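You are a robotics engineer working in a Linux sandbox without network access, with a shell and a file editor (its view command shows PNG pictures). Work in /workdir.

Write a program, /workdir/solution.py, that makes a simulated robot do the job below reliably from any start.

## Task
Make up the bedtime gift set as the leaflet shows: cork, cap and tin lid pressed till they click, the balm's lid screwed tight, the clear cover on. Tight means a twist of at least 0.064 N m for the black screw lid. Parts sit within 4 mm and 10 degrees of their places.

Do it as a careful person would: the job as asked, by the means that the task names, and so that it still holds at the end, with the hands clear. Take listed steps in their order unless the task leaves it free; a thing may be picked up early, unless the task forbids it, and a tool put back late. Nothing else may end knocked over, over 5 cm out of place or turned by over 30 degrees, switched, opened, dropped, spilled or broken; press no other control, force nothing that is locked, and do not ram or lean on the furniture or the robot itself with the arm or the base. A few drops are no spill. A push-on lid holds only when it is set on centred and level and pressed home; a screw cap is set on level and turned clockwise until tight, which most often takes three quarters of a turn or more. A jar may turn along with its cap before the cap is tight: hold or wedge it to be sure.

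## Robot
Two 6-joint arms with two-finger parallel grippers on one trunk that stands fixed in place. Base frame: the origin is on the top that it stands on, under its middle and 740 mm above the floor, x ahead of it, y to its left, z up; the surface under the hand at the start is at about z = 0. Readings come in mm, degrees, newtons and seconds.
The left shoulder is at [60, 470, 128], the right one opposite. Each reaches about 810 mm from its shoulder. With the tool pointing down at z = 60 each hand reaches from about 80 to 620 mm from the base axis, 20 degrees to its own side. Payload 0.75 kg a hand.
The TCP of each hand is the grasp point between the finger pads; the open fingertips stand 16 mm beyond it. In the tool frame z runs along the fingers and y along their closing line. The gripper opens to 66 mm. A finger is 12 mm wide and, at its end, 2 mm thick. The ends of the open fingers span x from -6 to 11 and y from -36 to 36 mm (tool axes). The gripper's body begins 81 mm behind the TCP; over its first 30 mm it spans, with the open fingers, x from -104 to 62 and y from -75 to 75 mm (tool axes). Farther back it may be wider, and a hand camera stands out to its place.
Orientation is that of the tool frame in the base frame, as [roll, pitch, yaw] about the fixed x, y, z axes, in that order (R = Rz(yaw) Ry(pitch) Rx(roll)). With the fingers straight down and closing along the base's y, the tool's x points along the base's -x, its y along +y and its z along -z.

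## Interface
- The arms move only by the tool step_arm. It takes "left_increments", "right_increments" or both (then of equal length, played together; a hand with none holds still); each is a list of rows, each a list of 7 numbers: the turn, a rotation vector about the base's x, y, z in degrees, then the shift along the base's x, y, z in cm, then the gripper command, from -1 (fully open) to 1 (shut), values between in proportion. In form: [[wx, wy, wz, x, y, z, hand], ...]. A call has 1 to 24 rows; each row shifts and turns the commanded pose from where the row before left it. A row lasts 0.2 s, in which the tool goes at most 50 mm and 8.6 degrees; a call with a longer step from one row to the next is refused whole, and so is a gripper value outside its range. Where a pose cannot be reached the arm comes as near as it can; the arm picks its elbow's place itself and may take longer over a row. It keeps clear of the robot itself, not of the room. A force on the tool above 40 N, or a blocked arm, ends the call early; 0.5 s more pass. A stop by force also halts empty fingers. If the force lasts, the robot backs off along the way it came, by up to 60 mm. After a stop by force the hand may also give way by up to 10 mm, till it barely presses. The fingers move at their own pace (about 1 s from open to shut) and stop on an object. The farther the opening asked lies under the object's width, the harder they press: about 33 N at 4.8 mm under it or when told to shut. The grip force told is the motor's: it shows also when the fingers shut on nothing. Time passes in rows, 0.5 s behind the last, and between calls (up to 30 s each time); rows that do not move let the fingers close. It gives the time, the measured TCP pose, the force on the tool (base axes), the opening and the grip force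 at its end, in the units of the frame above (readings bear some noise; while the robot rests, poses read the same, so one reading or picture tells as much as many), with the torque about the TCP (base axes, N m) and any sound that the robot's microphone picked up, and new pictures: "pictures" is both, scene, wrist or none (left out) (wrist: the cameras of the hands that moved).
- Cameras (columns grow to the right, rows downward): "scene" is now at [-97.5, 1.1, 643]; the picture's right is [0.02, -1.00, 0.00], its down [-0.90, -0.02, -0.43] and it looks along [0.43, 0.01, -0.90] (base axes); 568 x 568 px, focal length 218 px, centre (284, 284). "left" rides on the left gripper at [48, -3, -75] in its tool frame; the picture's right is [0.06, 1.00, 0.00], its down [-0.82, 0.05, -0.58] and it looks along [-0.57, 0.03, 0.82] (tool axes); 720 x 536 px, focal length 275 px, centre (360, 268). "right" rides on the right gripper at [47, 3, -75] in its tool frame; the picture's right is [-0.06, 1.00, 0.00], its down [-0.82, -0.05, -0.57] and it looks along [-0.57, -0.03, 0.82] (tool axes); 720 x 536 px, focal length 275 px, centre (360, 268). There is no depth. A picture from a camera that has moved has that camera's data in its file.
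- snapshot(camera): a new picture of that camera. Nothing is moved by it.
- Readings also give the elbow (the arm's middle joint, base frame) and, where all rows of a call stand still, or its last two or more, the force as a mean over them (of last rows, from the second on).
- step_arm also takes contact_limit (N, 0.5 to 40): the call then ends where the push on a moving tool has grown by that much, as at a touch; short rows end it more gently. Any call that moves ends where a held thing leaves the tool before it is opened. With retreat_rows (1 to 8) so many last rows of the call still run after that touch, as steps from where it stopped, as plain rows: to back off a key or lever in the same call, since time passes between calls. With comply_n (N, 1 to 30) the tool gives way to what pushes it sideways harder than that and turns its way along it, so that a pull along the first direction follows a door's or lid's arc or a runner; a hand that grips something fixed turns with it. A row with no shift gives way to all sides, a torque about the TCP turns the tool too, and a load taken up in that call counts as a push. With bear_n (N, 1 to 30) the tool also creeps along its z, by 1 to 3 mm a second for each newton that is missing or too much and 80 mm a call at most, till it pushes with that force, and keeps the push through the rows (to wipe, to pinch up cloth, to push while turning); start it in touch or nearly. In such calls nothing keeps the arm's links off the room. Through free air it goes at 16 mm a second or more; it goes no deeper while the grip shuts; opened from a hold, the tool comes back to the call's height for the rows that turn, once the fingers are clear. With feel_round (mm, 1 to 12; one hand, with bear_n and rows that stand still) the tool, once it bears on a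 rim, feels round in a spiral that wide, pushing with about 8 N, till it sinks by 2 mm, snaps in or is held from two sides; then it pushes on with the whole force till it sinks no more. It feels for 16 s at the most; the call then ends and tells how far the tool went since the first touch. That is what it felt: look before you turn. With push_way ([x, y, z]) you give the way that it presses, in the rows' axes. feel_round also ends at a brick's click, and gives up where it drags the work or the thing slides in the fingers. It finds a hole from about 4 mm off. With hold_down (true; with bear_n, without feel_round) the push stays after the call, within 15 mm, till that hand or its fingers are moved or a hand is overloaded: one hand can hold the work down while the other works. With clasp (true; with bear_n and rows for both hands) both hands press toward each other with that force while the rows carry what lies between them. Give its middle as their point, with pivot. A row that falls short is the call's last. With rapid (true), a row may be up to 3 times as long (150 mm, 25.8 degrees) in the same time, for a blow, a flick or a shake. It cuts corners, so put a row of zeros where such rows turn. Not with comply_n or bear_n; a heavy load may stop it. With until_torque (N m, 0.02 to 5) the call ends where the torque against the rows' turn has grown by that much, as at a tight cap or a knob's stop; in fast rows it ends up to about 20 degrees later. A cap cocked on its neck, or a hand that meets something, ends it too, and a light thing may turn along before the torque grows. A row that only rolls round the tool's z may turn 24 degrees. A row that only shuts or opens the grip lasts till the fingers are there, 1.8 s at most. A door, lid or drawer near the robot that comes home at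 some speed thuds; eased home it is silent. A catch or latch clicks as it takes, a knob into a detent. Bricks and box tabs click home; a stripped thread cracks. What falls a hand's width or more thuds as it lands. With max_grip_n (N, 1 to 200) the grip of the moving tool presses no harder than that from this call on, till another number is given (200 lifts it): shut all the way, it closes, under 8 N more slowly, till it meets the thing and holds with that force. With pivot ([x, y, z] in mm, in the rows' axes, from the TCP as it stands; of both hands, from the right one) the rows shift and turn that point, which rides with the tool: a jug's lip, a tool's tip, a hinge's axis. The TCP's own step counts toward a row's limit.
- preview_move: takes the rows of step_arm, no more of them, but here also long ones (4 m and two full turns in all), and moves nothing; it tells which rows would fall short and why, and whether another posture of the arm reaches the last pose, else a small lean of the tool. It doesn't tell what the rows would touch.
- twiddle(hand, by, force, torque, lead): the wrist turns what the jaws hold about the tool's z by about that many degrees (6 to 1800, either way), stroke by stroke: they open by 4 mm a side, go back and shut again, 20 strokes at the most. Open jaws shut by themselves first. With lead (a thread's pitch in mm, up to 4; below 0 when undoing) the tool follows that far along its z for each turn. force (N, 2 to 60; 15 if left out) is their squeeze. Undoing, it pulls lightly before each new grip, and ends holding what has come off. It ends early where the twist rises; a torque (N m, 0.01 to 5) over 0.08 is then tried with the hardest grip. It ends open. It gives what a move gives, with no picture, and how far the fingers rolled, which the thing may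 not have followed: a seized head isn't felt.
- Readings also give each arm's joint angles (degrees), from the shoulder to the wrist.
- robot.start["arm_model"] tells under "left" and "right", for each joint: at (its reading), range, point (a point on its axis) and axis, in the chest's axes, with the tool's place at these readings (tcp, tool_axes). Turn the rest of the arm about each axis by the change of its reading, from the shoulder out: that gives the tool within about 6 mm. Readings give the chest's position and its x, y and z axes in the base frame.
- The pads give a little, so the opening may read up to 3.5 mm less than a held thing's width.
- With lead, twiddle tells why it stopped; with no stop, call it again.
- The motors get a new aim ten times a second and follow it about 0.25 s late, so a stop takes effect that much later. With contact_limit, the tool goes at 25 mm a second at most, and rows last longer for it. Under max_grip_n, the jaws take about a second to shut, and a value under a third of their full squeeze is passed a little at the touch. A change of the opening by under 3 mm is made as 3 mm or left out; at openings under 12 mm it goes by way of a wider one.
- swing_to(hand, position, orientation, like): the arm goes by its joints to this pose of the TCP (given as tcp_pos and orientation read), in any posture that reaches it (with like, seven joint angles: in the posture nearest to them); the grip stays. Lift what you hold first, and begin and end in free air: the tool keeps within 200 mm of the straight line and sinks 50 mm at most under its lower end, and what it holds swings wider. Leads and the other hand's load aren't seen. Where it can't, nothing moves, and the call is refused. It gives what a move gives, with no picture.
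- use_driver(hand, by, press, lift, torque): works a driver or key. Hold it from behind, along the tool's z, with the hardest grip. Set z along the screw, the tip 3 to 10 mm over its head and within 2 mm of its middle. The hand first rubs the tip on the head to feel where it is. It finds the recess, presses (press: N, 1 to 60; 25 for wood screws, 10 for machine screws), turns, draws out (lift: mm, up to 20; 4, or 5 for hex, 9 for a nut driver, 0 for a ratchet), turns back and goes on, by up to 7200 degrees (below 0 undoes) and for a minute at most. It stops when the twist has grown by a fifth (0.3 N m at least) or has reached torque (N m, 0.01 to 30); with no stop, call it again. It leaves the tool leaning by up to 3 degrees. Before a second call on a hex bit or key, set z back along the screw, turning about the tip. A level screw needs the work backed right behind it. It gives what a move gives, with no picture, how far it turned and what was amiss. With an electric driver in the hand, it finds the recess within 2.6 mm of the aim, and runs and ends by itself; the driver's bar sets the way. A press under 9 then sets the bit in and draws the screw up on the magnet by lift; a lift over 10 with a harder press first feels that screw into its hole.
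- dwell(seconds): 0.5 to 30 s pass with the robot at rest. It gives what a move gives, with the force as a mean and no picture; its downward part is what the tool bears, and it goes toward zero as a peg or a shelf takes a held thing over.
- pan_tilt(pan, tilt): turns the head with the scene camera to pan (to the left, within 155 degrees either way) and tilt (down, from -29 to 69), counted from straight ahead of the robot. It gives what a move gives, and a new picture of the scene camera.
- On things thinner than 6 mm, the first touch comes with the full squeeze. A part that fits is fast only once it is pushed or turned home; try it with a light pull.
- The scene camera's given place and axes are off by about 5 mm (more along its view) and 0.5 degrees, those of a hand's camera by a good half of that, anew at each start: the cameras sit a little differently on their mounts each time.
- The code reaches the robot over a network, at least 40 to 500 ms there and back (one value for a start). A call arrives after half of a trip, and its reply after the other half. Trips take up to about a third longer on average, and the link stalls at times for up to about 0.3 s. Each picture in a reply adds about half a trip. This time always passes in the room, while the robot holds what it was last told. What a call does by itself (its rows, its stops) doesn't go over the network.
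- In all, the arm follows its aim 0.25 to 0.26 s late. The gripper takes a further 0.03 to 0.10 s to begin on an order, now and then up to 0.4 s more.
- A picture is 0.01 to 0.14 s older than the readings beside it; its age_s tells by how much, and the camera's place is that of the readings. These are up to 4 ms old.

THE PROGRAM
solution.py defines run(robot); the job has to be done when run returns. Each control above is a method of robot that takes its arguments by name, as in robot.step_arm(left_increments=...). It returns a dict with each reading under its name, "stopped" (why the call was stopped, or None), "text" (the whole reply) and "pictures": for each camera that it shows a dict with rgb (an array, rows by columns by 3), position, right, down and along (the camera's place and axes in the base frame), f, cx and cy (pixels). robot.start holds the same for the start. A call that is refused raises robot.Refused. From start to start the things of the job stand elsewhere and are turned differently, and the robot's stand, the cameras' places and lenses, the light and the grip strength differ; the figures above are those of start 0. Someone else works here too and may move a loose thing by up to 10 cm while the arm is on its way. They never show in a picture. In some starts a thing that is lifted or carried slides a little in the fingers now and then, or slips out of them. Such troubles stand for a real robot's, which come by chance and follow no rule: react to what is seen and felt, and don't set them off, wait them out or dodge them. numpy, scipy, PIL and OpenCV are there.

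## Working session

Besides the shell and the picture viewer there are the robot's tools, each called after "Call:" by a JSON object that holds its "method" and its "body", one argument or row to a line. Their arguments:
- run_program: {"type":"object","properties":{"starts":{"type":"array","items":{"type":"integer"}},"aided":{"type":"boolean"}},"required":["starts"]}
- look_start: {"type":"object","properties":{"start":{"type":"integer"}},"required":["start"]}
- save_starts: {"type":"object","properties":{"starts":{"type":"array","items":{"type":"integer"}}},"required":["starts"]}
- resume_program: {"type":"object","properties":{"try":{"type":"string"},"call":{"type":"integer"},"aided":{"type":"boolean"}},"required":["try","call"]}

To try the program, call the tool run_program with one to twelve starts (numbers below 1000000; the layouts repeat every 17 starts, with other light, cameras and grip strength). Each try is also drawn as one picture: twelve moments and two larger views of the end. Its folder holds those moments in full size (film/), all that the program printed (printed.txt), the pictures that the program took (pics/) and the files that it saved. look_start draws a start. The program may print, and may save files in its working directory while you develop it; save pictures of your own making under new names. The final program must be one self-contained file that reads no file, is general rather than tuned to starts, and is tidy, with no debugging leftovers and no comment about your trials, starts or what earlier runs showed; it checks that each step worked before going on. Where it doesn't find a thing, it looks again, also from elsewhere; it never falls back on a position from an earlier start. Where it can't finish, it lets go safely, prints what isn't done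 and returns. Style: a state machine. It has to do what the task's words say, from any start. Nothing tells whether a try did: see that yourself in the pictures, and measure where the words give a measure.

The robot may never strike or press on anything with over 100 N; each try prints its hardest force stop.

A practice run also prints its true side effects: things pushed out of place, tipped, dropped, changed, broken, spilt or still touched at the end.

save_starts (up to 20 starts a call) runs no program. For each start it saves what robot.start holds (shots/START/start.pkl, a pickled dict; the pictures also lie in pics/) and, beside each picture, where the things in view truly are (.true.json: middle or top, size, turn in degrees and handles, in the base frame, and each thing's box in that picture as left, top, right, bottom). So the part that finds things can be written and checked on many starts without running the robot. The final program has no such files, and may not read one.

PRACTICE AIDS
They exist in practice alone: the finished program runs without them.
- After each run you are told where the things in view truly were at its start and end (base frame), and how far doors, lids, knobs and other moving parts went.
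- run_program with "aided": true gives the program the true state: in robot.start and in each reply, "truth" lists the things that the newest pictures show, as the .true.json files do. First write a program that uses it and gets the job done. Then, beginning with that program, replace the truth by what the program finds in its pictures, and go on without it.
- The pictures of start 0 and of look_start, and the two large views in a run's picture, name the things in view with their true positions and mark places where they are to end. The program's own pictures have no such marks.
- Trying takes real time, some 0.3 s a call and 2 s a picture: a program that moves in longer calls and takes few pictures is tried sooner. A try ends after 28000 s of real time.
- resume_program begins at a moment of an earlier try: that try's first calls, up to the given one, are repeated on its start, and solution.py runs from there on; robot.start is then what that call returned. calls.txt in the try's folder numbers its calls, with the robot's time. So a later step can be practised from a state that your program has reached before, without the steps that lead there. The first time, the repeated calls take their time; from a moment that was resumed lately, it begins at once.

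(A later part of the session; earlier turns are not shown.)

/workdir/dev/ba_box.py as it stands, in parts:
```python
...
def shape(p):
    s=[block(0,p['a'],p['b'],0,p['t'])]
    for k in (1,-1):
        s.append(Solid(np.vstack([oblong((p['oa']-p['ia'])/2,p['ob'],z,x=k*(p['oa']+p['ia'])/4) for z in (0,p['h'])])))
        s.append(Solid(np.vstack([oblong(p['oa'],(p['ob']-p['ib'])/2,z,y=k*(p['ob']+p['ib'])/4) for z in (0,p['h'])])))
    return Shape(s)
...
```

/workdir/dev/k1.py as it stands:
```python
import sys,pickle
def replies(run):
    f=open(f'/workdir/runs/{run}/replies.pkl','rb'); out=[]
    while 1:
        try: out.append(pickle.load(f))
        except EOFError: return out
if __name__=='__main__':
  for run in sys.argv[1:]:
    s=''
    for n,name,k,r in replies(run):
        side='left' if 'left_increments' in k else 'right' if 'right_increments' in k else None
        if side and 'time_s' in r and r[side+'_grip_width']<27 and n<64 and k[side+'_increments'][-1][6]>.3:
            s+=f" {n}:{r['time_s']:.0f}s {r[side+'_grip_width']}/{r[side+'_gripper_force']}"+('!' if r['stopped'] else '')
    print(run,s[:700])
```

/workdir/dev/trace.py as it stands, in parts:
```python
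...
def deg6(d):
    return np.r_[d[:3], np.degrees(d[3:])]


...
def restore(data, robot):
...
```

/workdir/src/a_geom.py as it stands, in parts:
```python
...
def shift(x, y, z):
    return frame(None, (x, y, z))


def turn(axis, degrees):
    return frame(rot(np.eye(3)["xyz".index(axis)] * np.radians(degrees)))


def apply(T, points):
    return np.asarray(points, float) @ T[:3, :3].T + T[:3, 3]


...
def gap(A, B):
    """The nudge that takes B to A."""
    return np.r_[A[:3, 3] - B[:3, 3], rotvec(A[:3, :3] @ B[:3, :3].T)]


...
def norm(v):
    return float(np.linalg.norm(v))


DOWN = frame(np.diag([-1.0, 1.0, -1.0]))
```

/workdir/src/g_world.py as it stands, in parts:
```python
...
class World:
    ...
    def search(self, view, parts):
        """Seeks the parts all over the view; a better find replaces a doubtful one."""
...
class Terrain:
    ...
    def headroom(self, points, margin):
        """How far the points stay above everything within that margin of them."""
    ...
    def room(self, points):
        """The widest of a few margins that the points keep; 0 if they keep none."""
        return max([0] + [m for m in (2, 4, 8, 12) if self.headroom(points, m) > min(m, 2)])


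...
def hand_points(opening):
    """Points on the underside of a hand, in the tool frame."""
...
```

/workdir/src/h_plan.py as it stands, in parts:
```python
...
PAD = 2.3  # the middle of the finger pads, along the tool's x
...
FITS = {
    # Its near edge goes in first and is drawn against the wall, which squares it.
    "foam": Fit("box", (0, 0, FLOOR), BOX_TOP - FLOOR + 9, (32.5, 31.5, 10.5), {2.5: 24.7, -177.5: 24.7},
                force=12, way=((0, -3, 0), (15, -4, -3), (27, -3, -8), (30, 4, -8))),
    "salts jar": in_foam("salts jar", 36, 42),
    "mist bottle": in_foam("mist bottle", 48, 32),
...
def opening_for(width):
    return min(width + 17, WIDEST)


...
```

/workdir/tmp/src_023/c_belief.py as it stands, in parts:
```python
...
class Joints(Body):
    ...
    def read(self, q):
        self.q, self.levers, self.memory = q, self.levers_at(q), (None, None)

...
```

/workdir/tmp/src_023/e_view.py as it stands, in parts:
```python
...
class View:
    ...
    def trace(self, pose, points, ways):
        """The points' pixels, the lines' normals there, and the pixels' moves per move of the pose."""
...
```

Call:
{"method": "run_program", "body": {
  "starts": [1,2,3,4,6,9,10,13,14,16],
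  "aided": true
}}

```text
start 1: the program ran to its end; ended at 563 s after 200 calls; force stops 0; side effects: none; picture: runs/025_start1/film.png
truly, at the start (base frame, mm): purple gift box base middle [303.0, 38.0, 17.0], turned -108.0 degrees; pink foam insert middle [237.0, 341.0, 22.0], turned -96.0 degrees; bath salts jar middle [433.0, -424.0, 44.0], turned -83.0 degrees; pillow mist bottle middle [423.0, -339.0, 57.0], turned -83.0 degrees; travel candle tin middle [409.0, -260.0, 36.0], turned -83.0 degrees; purple roll-on oil middle [300.0, -445.0, 47.0], turned -83.0 degrees; green roll-on oil middle [343.0, -258.0, 47.0], turned -83.0 degrees; square balm jar middle [361.0, -387.0, 35.0], turned -75.0 degrees; teal tea caddy middle [351.0, -321.0, 42.0], turned -89.0 degrees; clear gift cover middle [405.0, 324.0, 73.0], turned -96.0 degrees; cork stopper middle [235.0, -447.0, 22.0], turned 97.0 degrees; white spray cap middle [221.0, -333.0, 25.0], turned 97.0 degrees; copper tin lid middle [279.0, -271.0, 18.0], turned 97.0 degrees; black screw lid middle [286.0, -371.0, 19.0], turned 97.0 degrees; gift set leaflet middle [593.0, -53.0, 133.0], turned -90.0 degrees; gift packaging board middle [325.0, 332.0, 6.0], turned -96.0 degrees
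truly, at the end (base frame, mm): purple gift box base middle [303.0, 38.0, 17.0], turned -108.0 degrees; pink foam insert middle [237.0, 341.0, 22.0], turned -96.0 degrees; bath salts jar middle [163.0, 146.0, 32.0], turned 89.0 degrees; pillow mist bottle middle [423.0, -339.0, 57.0], turned -83.0 degrees; travel candle tin middle [406.0, -259.0, 36.0], turned -83.0 degrees; purple roll-on oil middle [300.0, -445.0, 47.0], turned -83.0 degrees; green roll-on oil middle [335.0, -302.0, 47.0], turned -123.0 degrees; square balm jar middle [361.0, -387.0, 35.0], turned -75.0 degrees; teal tea caddy middle [201.0, -134.0, 30.0], turned 145.0 degrees; clear gift cover middle [405.0, 324.0, 73.0], turned -96.0 degrees; cork stopper middle [235.0, -447.0, 22.0], turned 97.0 degrees; white spray cap middle [221.0, -333.0, 25.0], turned 97.0 degrees; copper tin lid middle [234.0, -249.0, 18.0], turned 66.0 degrees; black screw lid middle [286.0, -371.0, 19.0], turned 97.0 degrees; gift goods board middle [324.0, -351.0, 6.0], turned -83.0 degrees; gift packaging board middle [325.0, 332.0, 6.0], turned -96.0 degrees

start 2: the program ran to its end; ended at 352 s after 128 calls; force stops 0; side effects: none; picture: runs/025_start2/film.png
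truly, at the start (base frame, mm): purple gift box base middle [291.0, -63.0, 17.0], turned -96.0 degrees; pink foam insert middle [235.0, 236.0, 22.0], turned -90.0 degrees; bath salts jar middle [443.0, -425.0, 44.0], turned -84.0 degrees; pillow mist bottle middle [435.0, -341.0, 57.0], turned -84.0 degrees; travel candle tin middle [422.0, -262.0, 36.0], turned -84.0 degrees; purple roll-on oil middle [309.0, -444.0, 47.0], turned -84.0 degrees; green roll-on oil middle [356.0, -258.0, 47.0], turned -84.0 degrees; square balm jar middle [371.0, -387.0, 35.0], turned -76.0 degrees; teal tea caddy middle [362.0, -321.0, 42.0], turned -90.0 degrees; clear gift cover middle [403.0, 236.0, 73.0], turned -90.0 degrees; cork stopper middle [244.0, -445.0, 22.0], turned 96.0 degrees; white spray cap middle [233.0, -331.0, 25.0], turned 96.0 degrees; copper tin lid middle [292.0, -269.0, 18.0], turned 96.0 degrees; black screw lid middle [297.0, -369.0, 19.0], turned 96.0 degrees; gift goods board middle [335.0, -351.0, 6.0], turned -84.0 degrees; gift packaging board middle [323.0, 236.0, 6.0], turned -90.0 degrees
truly, at the end (base frame, mm): purple gift box base middle [291.0, -63.0, 17.0], turned -96.0 degrees; pink foam insert middle [235.0, 236.0, 22.0], turned -90.0 degrees; bath salts jar middle [443.0, -425.0, 44.0], turned -84.0 degrees; pillow mist bottle middle [435.0, -348.0, 57.0], turned -79.0 degrees; travel candle tin middle [422.0, -262.0, 36.0], turned -85.0 degrees; purple roll-on oil middle [293.0, -273.0, 47.0], turned -60.0 degrees; green roll-on oil middle [375.0, -188.0, 11.0], turned -46.0 degrees; square balm jar middle [364.0, -387.0, 35.0], turned -75.0 degrees; teal tea caddy middle [146.0, -361.0, 30.0], turned 179.0 degrees; clear gift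 cover middle [403.0, 236.0, 73.0], turned -90.0 degrees; cork stopper middle [244.0, -445.0, 22.0], turned 96.0 degrees; white spray cap middle [233.0, -331.0, 25.0], turned 96.0 degrees; copper tin lid middle [258.0, -256.0, 18.0], turned 101.0 degrees; black screw lid middle [297.0, -369.0, 19.0], turned 96.0 degrees; gift goods board middle [335.0, -351.0, 6.0], turned -84.0 degrees; gift packaging board middle [323.0, 236.0, 6.0], turned -90.0 degrees

start 3: the program ran to its end; ended at 317 s after 105 calls; force stops 0; side effects: none; picture: runs/025_start3/film.png
truly, at the start (base frame, mm): purple gift box base middle [294.0, -63.0, 17.0], turned -69.0 degrees; pink foam insert middle [201.0, 244.0, 22.0], turned -87.0 degrees; bath salts jar middle [429.0, -433.0, 44.0], turned -87.0 degrees; pillow mist bottle middle [425.0, -348.0, 57.0], turned -87.0 degrees; travel candle tin middle [417.0, -269.0, 36.0], turned -87.0 degrees; purple roll-on oil middle [294.0, -444.0, 47.0], turned -87.0 degrees; green roll-on oil middle [351.0, -262.0, 47.0], turned -87.0 degrees; square balm jar middle [359.0, -391.0, 35.0], turned -79.0 degrees; teal tea caddy middle [354.0, -325.0, 42.0], turned -93.0 degrees; clear gift cover middle [369.0, 254.0, 73.0], turned -87.0 degrees; cork stopper middle [229.0, -442.0, 22.0], turned 93.0 degrees; white spray cap middle [224.0, -327.0, 25.0], turned 93.0 degrees; copper tin lid middle [286.0, -270.0, 18.0], turned 93.0 degrees; black screw lid middle [286.0, -370.0, 19.0], turned 93.0 degrees; gift goods board middle [325.0, -353.0, 6.0], turned -87.0 degrees; gift packaging board middle [289.0, 249.0, 6.0], turned -87.0 degrees
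truly, at the end (base frame, mm): purple gift box base middle [294.0, -63.0, 17.0], turned -69.0 degrees; pink foam insert middle [201.0, 244.0, 22.0], turned -87.0 degrees; bath salts jar middle [395.0, -325.0, 44.0], turned -78.0 degrees; pillow mist bottle middle [425.0, -348.0, 57.0], turned -87.0 degrees; travel candle tin middle [420.0, -263.0, 36.0], turned -89.0 degrees; purple roll-on oil middle [424.0, -423.0, 47.0], turned 155.0 degrees; green roll-on oil middle [356.0, -167.0, 11.0], turned 111.0 degrees; square balm jar middle [359.0, -391.0, 35.0], turned -79.0 degrees; teal tea caddy middle [336.0, -274.0, 42.0], turned -143.0 degrees; clear gift cover middle [369.0, 254.0, 73.0], turned -87.0 degrees; cork stopper middle [229.0, -442.0, 22.0], turned 93.0 degrees; white spray cap middle [154.0, -183.0, 13.0], turned 87.0 degrees; copper tin lid middle [285.0, -268.0, 18.0], turned 92.0 degrees; black screw lid middle [286.0, -369.0, 19.0], turned 93.0 degrees; gift goods board middle [325.0, -353.0, 6.0], turned -87.0 degrees; gift packaging board middle [289.0, 249.0, 6.0], turned -87.0 degrees

start 4: the program ran to its end; ended at 493 s after 148 calls; force stops 1, the hardest at 47 N; side effects: none; picture: runs/025_start4/film.png
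truly, at the start (base frame, mm): purple gift box base middle [317.0, 28.0, 17.0], turned -95.0 degrees; pink foam insert middle [275.0, 328.0, 22.0], turned -92.0 degrees; bath salts jar middle [431.0, -456.0, 44.0], turned -95.0 degrees; pillow mist bottle middle [438.0, -371.0, 57.0], turned -95.0 degrees; travel candle tin middle [439.0, -291.0, 36.0], turned -95.0 degrees; purple roll-on oil middle [296.0, -449.0, 47.0], turned -95.0 degrees; green roll-on oil middle [376.0, -276.0, 47.0], turned -95.0 degrees; square balm jar middle [367.0, -405.0, 35.0], turned -87.0 degrees; teal tea caddy middle [370.0, -338.0, 42.0], turned -100.0 degrees; clear gift cover middle [443.0, 323.0, 73.0], turned -92.0 degrees; cork stopper middle [231.0, -439.0, 22.0], turned 85.0 degrees; white spray cap middle [241.0, -324.0, 25.0], turned 85.0 degrees; copper tin lid middle [310.0, -275.0, 18.0], turned 85.0 degrees; black screw lid middle [297.0, -374.0, 19.0], turned 85.0 degrees; gift set leaflet middle [600.0, -30.0, 133.0], turned -90.0 degrees; gift goods board middle [338.0, -363.0, 6.0], turned -95.0 degrees
truly, at the end (base frame, mm): purple gift box base middle [318.0, 31.0, 17.0], turned -95.0 degrees; pink foam insert middle [275.0, 328.0, 22.0], turned -92.0 degrees; bath salts jar middle [431.0, -456.0, 44.0], turned -95.0 degrees; pillow mist bottle middle [154.0, -203.0, 45.0], turned 68.0 degrees; travel candle tin middle [418.0, -346.0, 36.0], turned -97.0 degrees; purple roll-on oil middle [365.0, -330.0, 47.0], turned 125.0 degrees; green roll-on oil middle [376.0, -276.0, 47.0], turned -95.0 degrees; square balm jar middle [367.0, -407.0, 35.0], turned -83.0 degrees; teal tea caddy middle [154.0, -89.0, 30.0], turned -91.0 degrees; clear gift cover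 middle [443.0, 323.0, 73.0], turned -92.0 degrees; cork stopper middle [231.0, -439.0, 22.0], turned 85.0 degrees; white spray cap middle [241.0, -324.0, 25.0], turned 85.0 degrees; copper tin lid middle [310.0, -275.0, 18.0], turned 85.0 degrees; black screw lid middle [279.0, -378.0, 19.0], turned 84.0 degrees; gift goods board middle [338.0, -363.0, 6.0], turned -95.0 degrees; gift packaging board middle [363.0, 325.0, 6.0], turned -92.0 degrees

start 6: the program ran to its end; ended at 333 s after 113 calls; force stops 0; side effects: none; picture: runs/025_start6/film.png
truly, at the start (base frame, mm): purple gift box base middle [305.0, -43.0, 17.0], turned -96.0 degrees; pink foam insert middle [223.0, 301.0, 22.0], turned -99.0 degrees; bath salts jar middle [445.0, -455.0, 44.0], turned -86.0 degrees; pillow mist bottle middle [439.0, -370.0, 57.0], turned -86.0 degrees; travel candle tin middle [429.0, -290.0, 36.0], turned -86.0 degrees; purple roll-on oil middle [311.0, -469.0, 47.0], turned -86.0 degrees; green roll-on oil middle [363.0, -285.0, 47.0], turned -86.0 degrees; square balm jar middle [374.0, -414.0, 35.0], turned -78.0 degrees; teal tea caddy middle [368.0, -347.0, 42.0], turned -92.0 degrees; clear gift cover middle [389.0, 275.0, 73.0], turned -99.0 degrees; cork stopper middle [246.0, -468.0, 22.0], turned 94.0 degrees; white spray cap middle [238.0, -353.0, 25.0], turned 94.0 degrees; copper tin lid middle [299.0, -294.0, 18.0], turned 94.0 degrees; black screw lid middle [301.0, -394.0, 19.0], turned 94.0 degrees; gift goods board middle [340.0, -376.0, 6.0], turned -86.0 degrees; gift set leaflet middle [600.0, -30.0, 133.0], turned -90.0 degrees
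truly, at the end (base frame, mm): purple gift box base middle [305.0, -43.0, 17.0], turned -96.0 degrees; pink foam insert middle [223.0, 301.0, 22.0], turned -99.0 degrees; bath salts jar middle [410.0, -357.0, 44.0], turned -76.0 degrees; pillow mist bottle middle [621.0, -339.0, 16.0], turned 32.0 degrees; travel candle tin middle [434.0, -280.0, 36.0], turned -81.0 degrees; purple roll-on oil middle [213.0, -208.0, 35.0], turned 41.0 degrees; green roll-on oil middle [364.0, -285.0, 47.0], turned -86.0 degrees; square balm jar middle [374.0, -414.0, 35.0], turned -78.0 degrees; teal tea caddy middle [339.0, -313.0, 42.0], turned -120.0 degrees; clear gift cover middle [389.0, 275.0, 73.0], turned -99.0 degrees; cork stopper middle [246.0, -468.0, 22.0], turned 94.0 degrees; white spray cap middle [238.0, -353.0, 25.0], turned 94.0 degrees; copper tin lid middle [296.0, -293.0, 18.0], turned 93.0 degrees; black screw lid middle [301.0, -394.0, 19.0], turned 94.0 degrees; gift goods board middle [340.0, -376.0, 6.0], turned -86.0 degrees; gift packaging board middle [310.0, 287.0, 6.0], turned -99.0 degrees

start 9: the program ran to its end; ended at 1200 s after 224 calls; force stops 0; side effects: none; picture: runs/025_start9/film.png
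truly, at the start (base frame, mm): purple gift box base middle [256.0, -53.0, 17.0], turned -95.0 degrees; pink foam insert middle [208.0, 228.0, 22.0], turned -92.0 degrees; bath salts jar middle [429.0, -426.0, 44.0], turned -87.0 degrees; pillow mist bottle middle [425.0, -341.0, 57.0], turned -87.0 degrees; travel candle tin middle [416.0, -262.0, 36.0], turned -87.0 degrees; purple roll-on oil middle [294.0, -438.0, 47.0], turned -87.0 degrees; green roll-on oil middle [351.0, -255.0, 47.0], turned -87.0 degrees; square balm jar middle [359.0, -385.0, 35.0], turned -79.0 degrees; teal tea caddy middle [354.0, -318.0, 42.0], turned -93.0 degrees; clear gift cover middle [375.0, 222.0, 73.0], turned -92.0 degrees; cork stopper middle [229.0, -436.0, 22.0], turned 93.0 degrees; white spray cap middle [224.0, -321.0, 25.0], turned 93.0 degrees; copper tin lid middle [286.0, -263.0, 18.0], turned 93.0 degrees; black screw lid middle [286.0, -363.0, 19.0], turned 93.0 degrees; gift goods board middle [325.0, -346.0, 6.0], turned -87.0 degrees; gift packaging board middle [295.0, 225.0, 6.0], turned -92.0 degrees
truly, at the end (base frame, mm): purple gift box base middle [256.0, -53.0, 17.0], turned -95.0 degrees; pink foam insert middle [208.0, 228.0, 22.0], turned -92.0 degrees; bath salts jar middle [429.0, -426.0, 44.0], turned -87.0 degrees; pillow mist bottle middle [324.0, -289.0, 28.0], turned -72.0 degrees; travel candle tin middle [416.0, 3.0, 24.0], turned -87.0 degrees; purple roll-on oil middle [423.0, -298.0, 47.0], turned 75.0 degrees; green roll-on oil middle [388.0, -147.0, 35.0], turned -88.0 degrees; square balm jar middle [360.0, -386.0, 35.0], turned -83.0 degrees; teal tea caddy middle [342.0, -340.0, 41.0], turned -83.0 degrees; clear gift cover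 middle [375.0, 222.0, 73.0], turned -92.0 degrees; cork stopper middle [229.0, -436.0, 22.0], turned 93.0 degrees; white spray cap middle [224.0, -321.0, 25.0], turned 93.0 degrees; copper tin lid middle [419.0, -87.0, 6.0], turned 91.0 degrees; black screw lid middle [286.0, -363.0, 19.0], turned 93.0 degrees; gift goods board middle [325.0, -346.0, 6.0], turned -87.0 degrees; gift packaging board middle [295.0, 225.0, 6.0], turned -92.0 degrees

start 10: the program ran to its end; ended at 754 s after 224 calls; force stops 0; side effects: none; picture: runs/025_start10/film.png
truly, at the start (base frame, mm): purple gift box base middle [246.0, 2.0, 17.0], turned -106.0 degrees; pink foam insert middle [240.0, 362.0, 22.0], turned -97.0 degrees; bath salts jar middle [428.0, -441.0, 44.0], turned -94.0 degrees; pillow mist bottle middle [434.0, -357.0, 57.0], turned -94.0 degrees; travel candle tin middle [434.0, -276.0, 36.0], turned -94.0 degrees; purple roll-on oil middle [293.0, -438.0, 47.0], turned -94.0 degrees; green roll-on oil middle [370.0, -262.0, 47.0], turned -94.0 degrees; square balm jar middle [363.0, -392.0, 35.0], turned -86.0 degrees; teal tea caddy middle [366.0, -325.0, 42.0], turned -99.0 degrees; clear gift cover middle [407.0, 343.0, 73.0], turned -97.0 degrees; cork stopper middle [229.0, -428.0, 22.0], turned 86.0 degrees; white spray cap middle [236.0, -314.0, 25.0], turned 86.0 degrees; copper tin lid middle [305.0, -263.0, 18.0], turned 86.0 degrees; black screw lid middle [293.0, -362.0, 19.0], turned 86.0 degrees; gift goods board middle [334.0, -350.0, 6.0], turned -94.0 degrees; gift set leaflet middle [600.0, -30.0, 133.0], turned -90.0 degrees
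truly, at the end (base frame, mm): purple gift box base middle [246.0, 2.0, 17.0], turned -106.0 degrees; pink foam insert middle [240.0, 362.0, 22.0], turned -97.0 degrees; bath salts jar middle [396.0, -417.0, 44.0], turned -156.0 degrees; pillow mist bottle middle [434.0, -357.0, 57.0], turned -94.0 degrees; travel candle tin middle [434.0, -276.0, 36.0], turned -94.0 degrees; purple roll-on oil middle [293.0, -438.0, 47.0], turned -94.0 degrees; green roll-on oil middle [156.0, -209.0, 35.0], turned -51.0 degrees; square balm jar middle [421.0, -26.0, 23.0], turned -86.0 degrees; teal tea caddy middle [204.0, -117.0, 20.0], turned -107.0 degrees; clear gift cover middle [407.0, 343.0, 73.0], turned -97.0 degrees; cork stopper middle [229.0, -428.0, 22.0], turned 86.0 degrees; white spray cap middle [236.0, -314.0, 25.0], turned 86.0 degrees; copper tin lid middle [303.0, -258.0, 18.0], turned 86.0 degrees; black screw lid middle [293.0, -362.0, 19.0], turned 86.0 degrees; gift goods board middle [334.0, -350.0, 6.0], turned -94.0 degrees; gift packaging board middle [327.0, 352.0, 6.0], turned -97.0 degrees

start 13: the program ran to its end; ended at 332 s after 106 calls; force stops 0; side effects: none; picture: runs/025_start13/film.png
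truly, at the start (base frame, mm): purple gift box base middle [263.0, 58.0, 17.0], turned -76.0 degrees; pink foam insert middle [245.0, 347.0, 22.0], turned -89.0 degrees; bath salts jar middle [438.0, -460.0, 44.0], turned -92.0 degrees; pillow mist bottle middle [441.0, -375.0, 57.0], turned -92.0 degrees; travel candle tin middle [439.0, -295.0, 36.0], turned -92.0 degrees; purple roll-on oil middle [303.0, -461.0, 47.0], turned -92.0 degrees; green roll-on oil middle [374.0, -283.0, 47.0], turned -92.0 degrees; square balm jar middle [372.0, -413.0, 35.0], turned -84.0 degrees; teal tea caddy middle [372.0, -346.0, 42.0], turned -97.0 degrees; clear gift cover middle [413.0, 351.0, 73.0], turned -89.0 degrees; cork stopper middle [239.0, -454.0, 22.0], turned 88.0 degrees; white spray cap middle [242.0, -339.0, 25.0], turned 88.0 degrees; copper tin lid middle [309.0, -286.0, 18.0], turned 88.0 degrees; black screw lid middle [301.0, -386.0, 19.0], turned 88.0 degrees; gift set leaflet middle [574.0, -14.0, 133.0], turned -90.0 degrees; gift goods board middle [341.0, -372.0, 6.0], turned -92.0 degrees
truly, at the end (base frame, mm): purple gift box base middle [263.0, 58.0, 17.0], turned -76.0 degrees; pink foam insert middle [245.0, 347.0, 22.0], turned -89.0 degrees; bath salts jar middle [433.0, -448.0, 44.0], turned -90.0 degrees; pillow mist bottle middle [441.0, -375.0, 57.0], turned -92.0 degrees; travel candle tin middle [439.0, -295.0, 36.0], turned -92.0 degrees; purple roll-on oil middle [154.0, -271.0, 35.0], turned -23.0 degrees; green roll-on oil middle [374.0, -283.0, 47.0], turned -92.0 degrees; square balm jar middle [372.0, -413.0, 35.0], turned -84.0 degrees; teal tea caddy middle [362.0, -349.0, 42.0], turned -170.0 degrees; clear gift cover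 middle [413.0, 351.0, 73.0], turned -89.0 degrees; cork stopper middle [239.0, -454.0, 22.0], turned 88.0 degrees; white spray cap middle [242.0, -339.0, 25.0], turned 88.0 degrees; copper tin lid middle [309.0, -286.0, 18.0], turned 88.0 degrees; black screw lid middle [301.0, -386.0, 19.0], turned 88.0 degrees; gift goods board middle [341.0, -372.0, 6.0], turned -92.0 degrees; gift packaging board middle [333.0, 349.0, 6.0], turned -89.0 degrees

start 14: the program ran to its end; ended at 772 s after 207 calls; force stops 0; side effects: none; picture: runs/025_start14/film.png
truly, at the start (base frame, mm): purple gift box base middle [259.0, -85.0, 17.0], turned -87.0 degrees; pink foam insert middle [219.0, 280.0, 22.0], turned -102.0 degrees; bath salts jar middle [416.0, -475.0, 44.0], turned -97.0 degrees; pillow mist bottle middle [427.0, -391.0, 57.0], turned -97.0 degrees; travel candle tin middle [432.0, -311.0, 36.0], turned -97.0 degrees; purple roll-on oil middle [282.0, -463.0, 47.0], turned -97.0 degrees; green roll-on oil middle [369.0, -293.0, 47.0], turned -97.0 degrees; square balm jar middle [355.0, -422.0, 35.0], turned -89.0 degrees; teal tea caddy middle [361.0, -355.0, 42.0], turned -103.0 degrees; clear gift cover middle [383.0, 245.0, 73.0], turned -102.0 degrees; cork stopper middle [218.0, -450.0, 22.0], turned 83.0 degrees; white spray cap middle [232.0, -336.0, 25.0], turned 83.0 degrees; copper tin lid middle [304.0, -289.0, 18.0], turned 83.0 degrees; black screw lid middle [286.0, -388.0, 19.0], turned 83.0 degrees; gift packaging board middle [305.0, 262.0, 6.0], turned -102.0 degrees; gift goods board middle [328.0, -378.0, 6.0], turned -97.0 degrees
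truly, at the end (base frame, mm): purple gift box base middle [259.0, -85.0, 17.0], turned -87.0 degrees; pink foam insert middle [219.0, 280.0, 22.0], turned -102.0 degrees; bath salts jar middle [416.0, -475.0, 44.0], turned -97.0 degrees; pillow mist bottle middle [392.0, -295.0, 28.0], turned -36.0 degrees; travel candle tin middle [304.0, -297.0, 36.0], turned -98.0 degrees; purple roll-on oil middle [282.0, -463.0, 47.0], turned -97.0 degrees; green roll-on oil middle [474.0, -113.0, 11.0], turned -137.0 degrees; square balm jar middle [390.0, 6.0, 23.0], turned -89.0 degrees; teal tea caddy middle [360.0, -357.0, 42.0], turned -100.0 degrees; clear gift cover middle [383.0, 245.0, 73.0], turned -102.0 degrees; cork stopper middle [218.0, -450.0, 22.0], turned 83.0 degrees; white spray cap middle [233.0, -336.0, 25.0], turned 83.0 degrees; copper tin lid middle [274.0, -388.0, 18.0], turned 80.0 degrees; black screw lid middle [177.0, 93.0, 7.0], turned 87.0 degrees; gift goods board middle [328.0, -378.0, 6.0], turned -97.0 degrees; gift packaging board middle [305.0, 262.0, 6.0], turned -102.0 degrees

start 16: the program ran to its end; ended at 1232 s after 337 calls; force stops 1, the hardest at 40 N; side effects: none; picture: runs/025_start16/film.png
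truly, at the start (base frame, mm): purple gift box base middle [316.0, -60.0, 17.0], turned -67.0 degrees; pink foam insert middle [232.0, 265.0, 22.0], turned -89.0 degrees; bath salts jar middle [432.0, -476.0, 44.0], turned -94.0 degrees; pillow mist bottle middle [438.0, -391.0, 57.0], turned -94.0 degrees; travel candle tin middle [439.0, -311.0, 36.0], turned -94.0 degrees; purple roll-on oil middle [297.0, -472.0, 47.0], turned -94.0 degrees; green roll-on oil middle [374.0, -296.0, 47.0], turned -94.0 degrees; square balm jar middle [368.0, -426.0, 35.0], turned -86.0 degrees; teal tea caddy middle [370.0, -359.0, 42.0], turned -99.0 degrees; clear gift cover middle [400.0, 268.0, 73.0], turned -89.0 degrees; cork stopper middle [233.0, -462.0, 22.0], turned 86.0 degrees; white spray cap middle [241.0, -347.0, 25.0], turned 86.0 degrees; copper tin lid middle [309.0, -297.0, 18.0], turned 86.0 degrees; black screw lid middle [297.0, -396.0, 19.0], turned 86.0 degrees; gift goods board middle [338.0, -384.0, 6.0], turned -94.0 degrees; gift packaging board middle [320.0, 266.0, 6.0], turned -89.0 degrees
truly, at the end (base frame, mm): purple gift box base middle [315.0, -59.0, 17.0], turned -67.0 degrees; pink foam insert middle [232.0, 265.0, 22.0], turned -89.0 degrees; bath salts jar middle [432.0, -476.0, 44.0], turned -94.0 degrees; pillow mist bottle middle [156.0, -211.0, 45.0], turned 80.0 degrees; travel candle tin middle [439.0, -311.0, 36.0], turned -94.0 degrees; purple roll-on oil middle [185.0, -120.0, 35.0], turned -88.0 degrees; green roll-on oil middle [321.0, -329.0, 23.0], turned -78.0 degrees; square balm jar middle [367.0, -426.0, 35.0], turned -86.0 degrees; teal tea caddy middle [284.0, 449.0, 30.0], turned -151.0 degrees; clear gift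 cover middle [400.0, 268.0, 73.0], turned -89.0 degrees; cork stopper middle [233.0, -462.0, 22.0], turned 86.0 degrees; white spray cap middle [241.0, -347.0, 25.0], turned 86.0 degrees; copper tin lid middle [309.0, -291.0, 18.0], turned 86.0 degrees; black screw lid middle [297.0, -396.0, 19.0], turned 86.0 degrees; gift goods board middle [338.0, -384.0, 6.0], turned -94.0 degrees; gift packaging board middle [320.0, 266.0, 6.0], turned -89.0 degrees
```

```bash
cd /workdir; cp tmp/final_021.py solution.py; python3 dev/dr.py 025 | cut -c1-150
```

```text
== 025_start1
   19 salts  9/23 z119 [329, -296, 33] tilt90 foot9.0 -> ok 0 | 
   74 tea ca 2/8 z100 [314, -137, 20] tilt90 foot0.0 -> ok 0 | 
   106 tea ca 5/19 z90 [200, -133, 30] tilt0 foot0.0 -> ok 0 | 
   165 green  4/14 z110 [348, -142, 11] tilt90 foot-1.0 -> ok 0 | 
== 025_start2
   19 mist b 3/15 z142 [434, -346, 57] tilt0 foot12.0 -> ok 0 | 
   38 tea ca 5/14 z150 [346, -293, 42] tilt0 foot12.0 -> ok 0 | 
   49 tea ca 5/13 z140 [337, -317, 32] tilt90 foot12.0 -> FAIL 6 | grasp the right arm stopped: out of reach
   112 purple 5/16 z108 [293, -274, 47] tilt0 foot12.0 -> ok 0 | 
== 025_start3
   19 salts  7/20 z143 [394, -325, 44] tilt0 foot12.0 -> ok 0 | 
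   38 tea ca 4/13 z148 [343, -322, 42] tilt0 foot12.0 -> ok 0 | 
   49 tea ca 9/24 z149 [335, -273, 42] tilt0 foot12.0 -> ok 0 | 
   70 purple 3/16 z104 [227, -326, 23] tilt90 foot8.0 -> ok 0 | 
== 025_start4
   19 mist b 7/18 z114 [413, -178, 16] tilt90 foot-4.0 -> ok 1 | 
   68 tea ca 4/16 z149 [370, -339, 42] tilt0 foot12.0 -> ok 0 | 
   83 tea ca 5/16 z148 [338, -355, 26] tilt90 foot12.0 -> ok 0 | 
   124 purple 6/19 z107 [305, -192, 11] tilt90 foot-4.0 -> ok 0 | 
== 025_start6
   19 salts  8/21 z138 [408, -355, 44] tilt0 foot12.0 -> ok 0 | 
   38 tea ca 3/15 z149 [350, -348, 42] tilt0 foot12.0 -> ok 0 | 
   52 tea ca 9/24 z146 [339, -313, 42] tilt0 foot12.0 -> ok 0 | 
   74 purple 6/19 z114 [360, -191, 14] tilt95 foot0.0 -> ok 0 | 
== 025_start9
   19 mist b 5/15 z152 [325, -293, 28] tilt90 foot8.0 -> FAIL 6 | approach no grip on the mist bottle leaves r
    gave up tea caddy ([342.0, -340.0, 41.0], -83.0, 50, [11.0, 71.0])
   179 purple 5/17 z116 [247, -239, 23] tilt90 foot10.0 -> ok 0 | 
== 025_start10
   19 salts  7/22 z148 [355, -352, 33] tilt90 foot3.0 -> ok 0 | 
   74 tea ca 5/13 z104 [276, -166, 14] tilt90 foot0.0 -> ok 1 | 
   138 tea ca 9/23 z103 [204, -117, 20] tilt90 foot0.0 -> FAIL 6 | approach no grip on the tea caddy leaves roo
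   175 green  3/13 z116 [386, -190, 11] tilt90 foot-1.0 -> ok 0 | 
== 025_start13
   19 salts  5/24 z163 [432, -446, 44] tilt0 foot12.0 -> ok 0 | 
   38 tea ca 6/17 z136 [356, -315, 42] tilt0 foot12.0 -> ok 0 | 
   52 tea ca 5/16 z108 [362, -348, 42] tilt180 foot12.0 -> ok 0 | 
   81 purple 6/20 z116 [296, -185, 11] tilt90 foot-1.0 -> ok 0 | 
== 025_start14
   22 mist b 6/16 z142 [392, -295, 28] tilt90 foot12.0 -> FAIL 6 | approach no grip on the mist bottle leaves r
   114 tea ca 3/14 z148 [362, -358, 42] tilt0 foot12.0 -> ok 1 | 
   141 tea ca 3/14 z143 [360, -357, 42] tilt0 foot12.0 -> ok 0 | 
    gave up green roll-on ([474.0, -113.0, 11.0], -137.0, 90, [-4.0, 26.0])
== 025_start16
   19 mist b 6/17 z143 [441, -149, 16] tilt90 foot-6.0 -> ok 2 | 
   248 tea ca 4/14 z150 [371, -360, 42] tilt0 foot12.0 -> ok 0 | 
   259 tea ca 5/14 z140 [399, -386, 26] tilt90 foot12.0 -> ok 0 | 
   300 purple 6/17 z110 [278, -196, 11] tilt90 foot-4.0 -> ok 0 | 
```

```bash
cd /workdir; cat > tmp/rr4.py <<'E'
exec(open('/workdir/dev/off.py').read())
exec(open('/workdir/dev/trace.py').read())
exec(open('/workdir/dev/exp_drop3.py').read())
import os; os.makedirs('/tmp/fake',exist_ok=True); os.chdir('/tmp/fake')
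note=lambda *a:None
def after(run,call):
    fs=sorted(glob.glob(f'/workdir/runs/{run}/state*.pkl')); f=[f for f in fs if int(f[-7:-4])>call][0]
    return restore(open(f,'rb').read(),None)
for run,name in (('025_start9','mist bottle'),('025_start14','mist bottle')):
    call=[int(l.split()[0]) for l in open(f'/workdir/runs/{run}/log.txt') if 'GAVE UP '+name in l][0]
    job=after(run,call-1); w=job.world; part=w.parts[name]; arm=w.arms['right']
    print('==',run,call,name,deg6(gap(part.pose(),np.eye(4))),part.shape.lying is not None,part.trust)
    for o in w.parts.values():
        if o is not part and norm(o.pose()[:2,3]-part.pose()[:2,3])<130: print('    near',o.name,o.pose()[:3,3].round(),round(o.trust,1))
    terrain,lying=w.terrain(part),part.shape.lying
    if lying is None: continue
    point,width=apply(lying,FITS[name].point),np.ptp(part.shape.corners[:,1])
    for lean in (-30,0,30):
        pose=part.pose()@shift(*point)@turn('y',lean)@DOWN@shift(-PAD,0,-12)
        pts=apply(pose,hand_points(opening_for(width)))
        print(lean,terrain.room(pts),round(float(terrain.headroom(pts,2)),1))
E
python3 tmp/rr4.py; grep "STATE\|TROUBLE\|truly\|righting" runs/025_start16/log.txt | awk '$1>19 && $1<240' | grep -v "STATE" | cut -c1-130 | head -50; grep "TROUBLE\|righting\|!!" runs/025_start2/log.txt | cut -c1-260 | sed -n 6,16p
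```

```text
== 025_start9 77 mist bottle [ 329.24 -291.37   11.84   -0.     -0.   -161.4 ] True 0.6338917624194482
    near goods board [ 330. -349.    0.] 8.0
    near tea caddy [ 359. -320.   12.] 0.0
    near balm jar [ 364. -389.   13.] 6.4
    near spray cap [ 229. -323.   12.] 1.4
    near screw lid [ 290. -366.   10.] 5.7
-30 0 -50.9
0 0 -49.2
30 0 -46.2
== 025_start14 107 mist bottle [ 376.27 -323.41   17.      6.18    2.95 -125.7 ] True 0.7169178257887852
    near goods board [ 329. -383.   -0.] 13.1
    near green roll-on [ 372. -298.   12.] 0.0
    near tea caddy [ 361. -364.   12.] 2.9
-30 0 -42.0
0 0 -11.7
30 0 -31.9
 21   103 truly mist bottle ([441.0, -149.0, 16.0], 85.0, 90, [-6.0, 37.0])
 24   107 righting right False 4.79 (np.float64(3.0), 0, np.float64(16.000000000000004)) 32.00 [ 155. -150.    0.    0.    0.    0
 34   145 truly mist bottle ([129.0, -152.0, 16.0], 89.0, 90, [-5.0, 38.0])
 34   145 righting right True 5.01 [  3.   0.  16.] 32.00 [ 185. -180.    0.   -0.   -0. -120.] 46.00 [  51.5    26.22  107.37   3
 43   172 truly mist bottle ([177.0, -175.0, 45.0], -94.0, 180, [0.0, 90.0])
100   436 TROUBLE approach the mist bottle is not where it seems to be
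102   440 truly mist bottle ([177.0, -175.0, 45.0], -94.0, 180, [0.0, 90.0])
174   728 TROUBLE approach the mist bottle is not where it seems to be
176   733 truly mist bottle ([177.0, -175.0, 45.0], -94.0, 180, [0.0, 90.0])
210   865 righting right False 3.75 (np.float64(3.0), 0, np.float64(16.000000000000004)) 32.00 [ 155. -150.    0.    0.    0.    0
212   876 righting right False 3.61 (np.float64(3.0), 0, np.float64(16.000000000000004)) 32.00 [ 185. -180.    0.    0.    0.  150
214   888 righting right False 2.72 (np.float64(3.0), 0, np.float64(16.000000000000004)) 32.00 [ 185. -180.    0.    0.    0.  150
224   920 truly mist bottle ([185.0, -180.0, 16.0], -120.0, 90, [-2.0, 34.0])
224   920 righting right True 5.11 [  3.   0.  16.] 32.00 [ 155. -210.    0.   -0.   -0.  -90.] 38.00 [ 87.44  16.88 118.4  -34.07
233   947 truly mist bottle ([155.0, -210.0, 45.0], 80.0, 0, [0.0, 90.0])
 69   222 !! step_arm {'right hand out of reach, approached as far as the arm can': "row 4 (row 4: the arm would meet the robot's body; short by 3.0 mm and 0.0 degrees)"}
 69   222 TROUBLE grasp the right arm stopped: out of reach
 75   233 !! step_arm {'right hand out of reach, approached as far as the arm can': "row 3 (row 3: the arm would meet the robot's body; short by 8.0 mm and 1.0 degrees)"}
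 75   233 TROUBLE grasp the right arm stopped: out of reach
 81   244 !! step_arm {'right hand out of reach, approached as far as the arm can': "row 3 (row 3: the arm would meet the robot's body; short by 3.0 mm and 0.0 degrees)"}
 81   244 TROUBLE grasp the right arm stopped: out of reach
 88   259 !! step_arm {'right hand out of reach, approached as far as the arm can': "row 3 (row 3: the arm would meet the robot's body; short by 3.0 mm and 0.0 degrees)"}
 88   259 TROUBLE grasp the right arm stopped: out of reach
 96   278 !! step_arm {'right hand out of reach, approached as far as the arm can': "row 4 (row 4: the arm would meet the robot's body; short by 4.0 mm and 0.0 degrees)"}
 96   278 TROUBLE grasp the right arm stopped: out of reach
103   294 !! step_arm {'right hand out of reach, approached as far as the arm can': "row 4 (row 4: the arm would meet the robot's body; short by 3.0 mm and 0.0 degrees)"}
```

```bash
cd /workdir; awk '$1>=21 && $1<=40' runs/025_start16/log.txt | grep -i "mist" | cut -c1-130; ls runs/025_start16/v02[2-9]* runs/025_start16/v03[4-9]* | tr '\n' ' '; python3 - <<'E'
import cv2,glob,numpy as np
fs=[sorted(glob.glob(f'/workdir/runs/025_start16/v0{n}*'))[0] for n in (24,25,35,36)]
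ims=[cv2.resize(cv2.imread(f)[0:900,270:1170],(600,600),interpolation=cv2.INTER_AREA) for f in fs[:4]]
cv2.imwrite('/workdir/tmp/a.png',np.vstack([np.hstack(ims[:2]),np.hstack(ims[2:4])]))
E
```

```text
 21   103 STATE approach mist bottle
 21   103 truly mist bottle ([441.0, -149.0, 16.0], 85.0, 90, [-6.0, 37.0])
 24   107    search mist bottle w0.64 s0.67 v0.73 [ 464.08 -146.48   -6.28]
 25   121    fit mist bottle ok s0.62 v0.67 u4 wide [ 1.32 -2.47  1.72  0.05  0.08 -4.62]
 25   121    search mist bottle w0.63 s0.64 v0.86 [ 462.13 -148.5    -0.6 ]
 25   121 STATE grasp mist bottle
 26   128    fit mist bottle ok s0.56 v0.66 u4  [ 0.41  0.13  0.56  0.01 -1.11  0.39]
 27   130    fit mist bottle ok s0.42 v0.65 u4  [ 0.57 -0.14 -0.09  0.01 -0.54 -0.14]
 30   135    fit mist bottle BAD s0.29 v0.93 u3  [-1.16  0.44 -0.8  -0.   -0.04 -0.02]
 30   135 STATE set_aside mist bottle
 34   145 STATE approach mist bottle
 34   145 truly mist bottle ([129.0, -152.0, 16.0], 89.0, 90, [-5.0, 38.0])
 35   150    fit mist bottle ok s0.69 v0.62 u3  [-3.85 -1.07  1.08  0.03 -0.23 -0.75]
 35   150    search mist bottle w0.67 s0.72 v0.65 [ 151.69 -150.9     0.45]
 35   150 STATE grasp mist bottle
 36   154    fit mist bottle ok s0.48 v0.92 u2  [ 0.08  0.03 -0.58 -0.   -0.02 -0.04]
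 37   156    fit mist bottle ok s0.42 v1.00 u3  [-0.17 -0.18 -0.5  -0.01  0.17  0.  ]
 39   160    fit mist bottle BAD s0.38 v1.00 u3  [-0.62 -0.05  0.67 -0.01 -0.12 -0.33]
 39   160 STATE set_aside mist bottle
runs/025_start16/v024_7.jpg runs/025_start16/v025_8.jpg runs/025_start16/v026_9.jpg runs/025_start16/v027_0.jpg runs/025_start16/v035_2.jpg runs/025_start16/v036_3.jpg runs/025_start16/v037_4.jpg runs/025_start16/v039_5.jpg 
```

View /workdir/tmp/a.png

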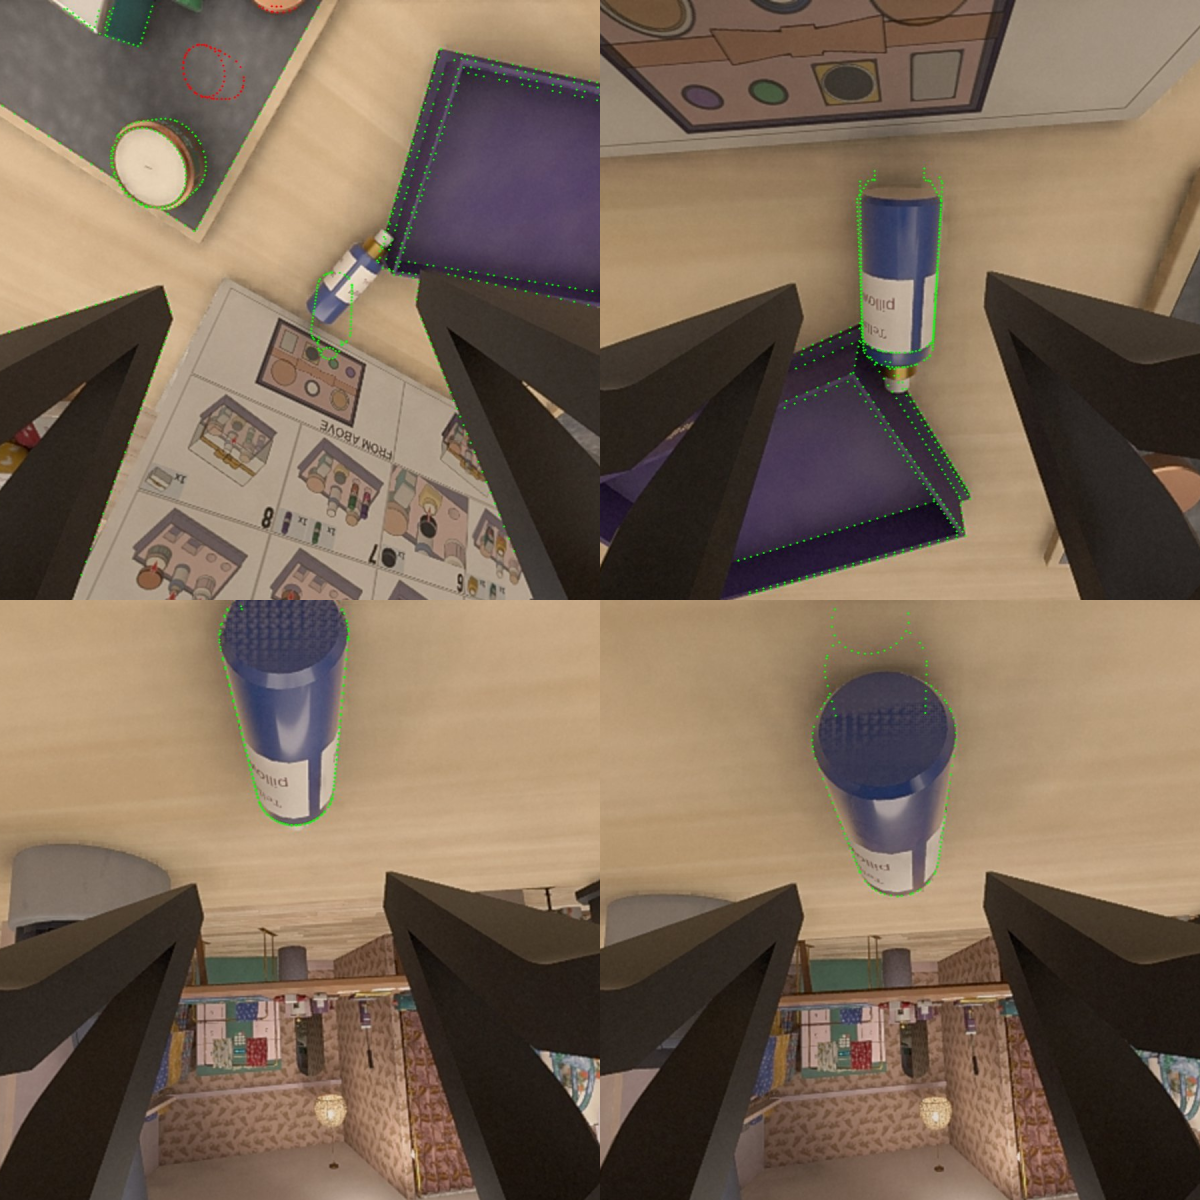

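```bash
cd /workdir; python3 - <<'E'
import glob,re,collections
C=collections.defaultdict(list)
for f in sorted(glob.glob('runs/02[0345]_*/log.txt')):
    stood=False
    for l in open(f):
        if 'righting' in l: stood=' True ' in l
        if stood and 'STATE' in l and ('set_aside' in l or 'stand_up' in l): stood=2
        m=re.search(r'truly (.*?) \(\[(.*?)\], (.*?), (.*?),',l)
        if m and stood==2:
            C[m[1]].append(f"{m[4]}" + ('' if m[4]=='0' else f"({f.split('/')[1]}:{l.split()[0]})")); stood=False
for k,v in C.items(): print(k,v)
E
cat dev/ld.py | head -50
```

```text
balm jar ['0', '90(023_start11:108)', '0', '0', '0', '0', '0', '0']
candle tin ['180(023_start10:87)', '0', '180(024_start13:83)', '0']
purple roll-on ['0', '180(024_start3:174)', '0', '0', '0', '0', '0', '90(025_start9:199)', '0']
green roll-on ['0', '180(023_start13:197)', '0', '0', '90(024_start9:141)', '180(024_start9:165)', '90(025_start1:167)', '0', '0']
cover ['0']
mist bottle ['180(024_start1:42)', '180(025_start16:43)', '0', '0']
tea caddy ['0', '0', '0', '0', '0', '0', '0', '0', '0']
salts jar ['0', '0']
spray cap ['0']
"""load a run's own code, checkpoints and pictures"""
import sys,pickle,json,glob,os,io,numpy as np,cv2
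from k1 import replies
def code(path):
    G={'__name__':'sol'}; exec(compile(open(path).read(),path,'exec'),G); return G
class Replay:
    class Refused(Exception): pass
    def __init__(s,run):
        s.run=run; A=replies(run); s.R={n:r for n,_,_,r in A}; s.calls={n:(name,k) for n,name,k,_ in A}; s.truth={}
        files=sorted({int(os.path.basename(f).split('_')[0]) for f in glob.glob(f'/workdir/runs/{run}/pics/*.png')})[1:]
        withpic=[n for n,name,k,_ in A if name in ('snapshot','pan_tilt') or k.get('pictures','none')!='none']
        if len(files)!=len(withpic): print('picture count differs',len(files),len(withpic))
        s.file=dict(zip(withpic,files)); s.file[0]=0
    def reply(s,n):
        r=dict(s.R[n]); r['pictures']={}
        for f in glob.glob(f'/workdir/runs/{s.run}/pics/{s.file[n]:03d}_*.png') if n in s.file else []:
            p=json.load(open(f[:-3]+'json')); p['rgb']=cv2.imread(f)[...,::-1].copy(); r['pictures'][f[:-4].split('_')[-1]]=p
        return r
def load(run,n,G=None):
    G=G or code(f'/workdir/runs/{run}/solution.py'); rb=Replay(run)
    job=G['restore'](open(f'/workdir/runs/{run}/state{n:03d}.pkl','rb').read(),rb)
    for k in ('note','trace_fit','trace_search'): G[k]=lambda *a:None
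    return G,job,rb
```

```bash
cd /workdir; grep -n "righting\|truly" runs/024_start13/log.txt | sed -n 8,16p | cut -c1-110; grep "righting\|truly" runs/024_start3/log.txt | tail -4| cut -c1-110;  grep "righting\|truly" runs/024_start9/log.txt | tail -5| cut -c1-110; ls runs/024_start13/v06[3-9]* runs/024_start13/v07[0-9]* runs/024_start3/v16[3-6]* runs/024_start9/v14[4-7]* runs/024_start9/v15[4-7]* | tr '\n' ' '
```

```text
254: 62   159 truly candle tin ([267.0, -108.0, 25.0], 153.0, 90, [-10.0, 60.0])
265: 65   162 righting right False 2.79 (np.float64(8.0), 0, np.float64(25.000000000000004)) 50.00 [335. -90. 
279: 74   186 truly candle tin ([333.0, -91.0, 25.0], -150.0, 90, [-10.0, 60.0])
280: 74   186 righting right True 4.86 [  8.   0.  25.] 50.00 [ 155. -240.    0.   -0.   -0. -120.] 38.00 [  3
293: 83   208 truly candle tin ([152.0, -242.0, 24.0], 108.0, 180, [0.0, 48.0])
363:101   268 truly tea caddy ([372.0, -346.0, 42.0], -97.0, 0, [12.0, 72.0])
404:113   302 truly tea caddy ([372.0, -346.0, 42.0], -97.0, 0, [12.0, 72.0])
468:133   358 truly green roll-on ([374.0, -283.0, 47.0], -92.0, 0, [12.0, 82.0])
144   432 truly tea caddy ([186.0, -124.0, 30.0], 121.0, 0, [0.0, 60.0])
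160   470 truly purple roll-on ([276.0, -325.0, 30.0], 62.0, 102, [10.0, 49.0])
163   473 righting right True 4.81 [ 17.   0.  11.] 22.00 [ 425.   60.    0.    0.    0.   60.] 46.00 [  3.77 
174   504 truly purple roll-on ([422.0, 56.0, 35.0], -127.0, 180, [0.0, 70.0])
141   377 truly green roll-on ([427.0, -67.0, 11.0], 4.0, 90, [-3.0, 25.0])
144   380 righting right False 2.97 (np.float64(17.0), 0, np.float64(11.000000000000004)) 22.00 [ 425. -150.  
154   405 truly green roll-on ([419.0, -148.0, 11.0], -150.0, 90, [-4.0, 26.0])
154   405 righting right True 7.12 [ 17.   0.  11.] 22.00 [ 395. -150.    0.    0.    0.  -60.] 30.00 [ 55.56 
165   434 truly green roll-on ([388.0, -146.0, 35.0], 95.0, 180, [0.0, 70.0])
runs/024_start13/v065_4.jpg runs/024_start13/v066_5.jpg runs/024_start13/v067_6.jpg runs/024_start13/v068_7.jpg runs/024_start13/v070_8.jpg runs/024_start13/v075_9.jpg runs/024_start13/v076_0.jpg runs/024_start13/v077_1.jpg runs/024_start13/v079_2.jpg runs/024_start3/v163_6.jpg runs/024_start3/v164_7.jpg runs/024_start3/v165_8.jpg runs/024_start3/v166_9.jpg runs/024_start9/v144_0.jpg runs/024_start9/v145_1.jpg runs/024_start9/v146_2.jpg runs/024_start9/v147_3.jpg runs/024_start9/v156_5.jpg runs/024_start9/v157_6.jpg 
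```

```bash
cd /workdir; python3 - <<'E'
import cv2,glob,numpy as np
fs=['024_start13/v065_4','024_start13/v066_5','024_start13/v075_9','024_start3/v163_6','024_start9/v145_1','024_start9/v156_5']
ims=[cv2.resize(cv2.imread(f'/workdir/runs/{f}.jpg')[40:760,360:1080],(480,480),interpolation=cv2.INTER_AREA) for f in fs]
cv2.imwrite('/workdir/tmp/a.png',np.vstack([np.hstack(ims[:3]),np.hstack(ims[3:])]))
E
```

```text
(no output)
```

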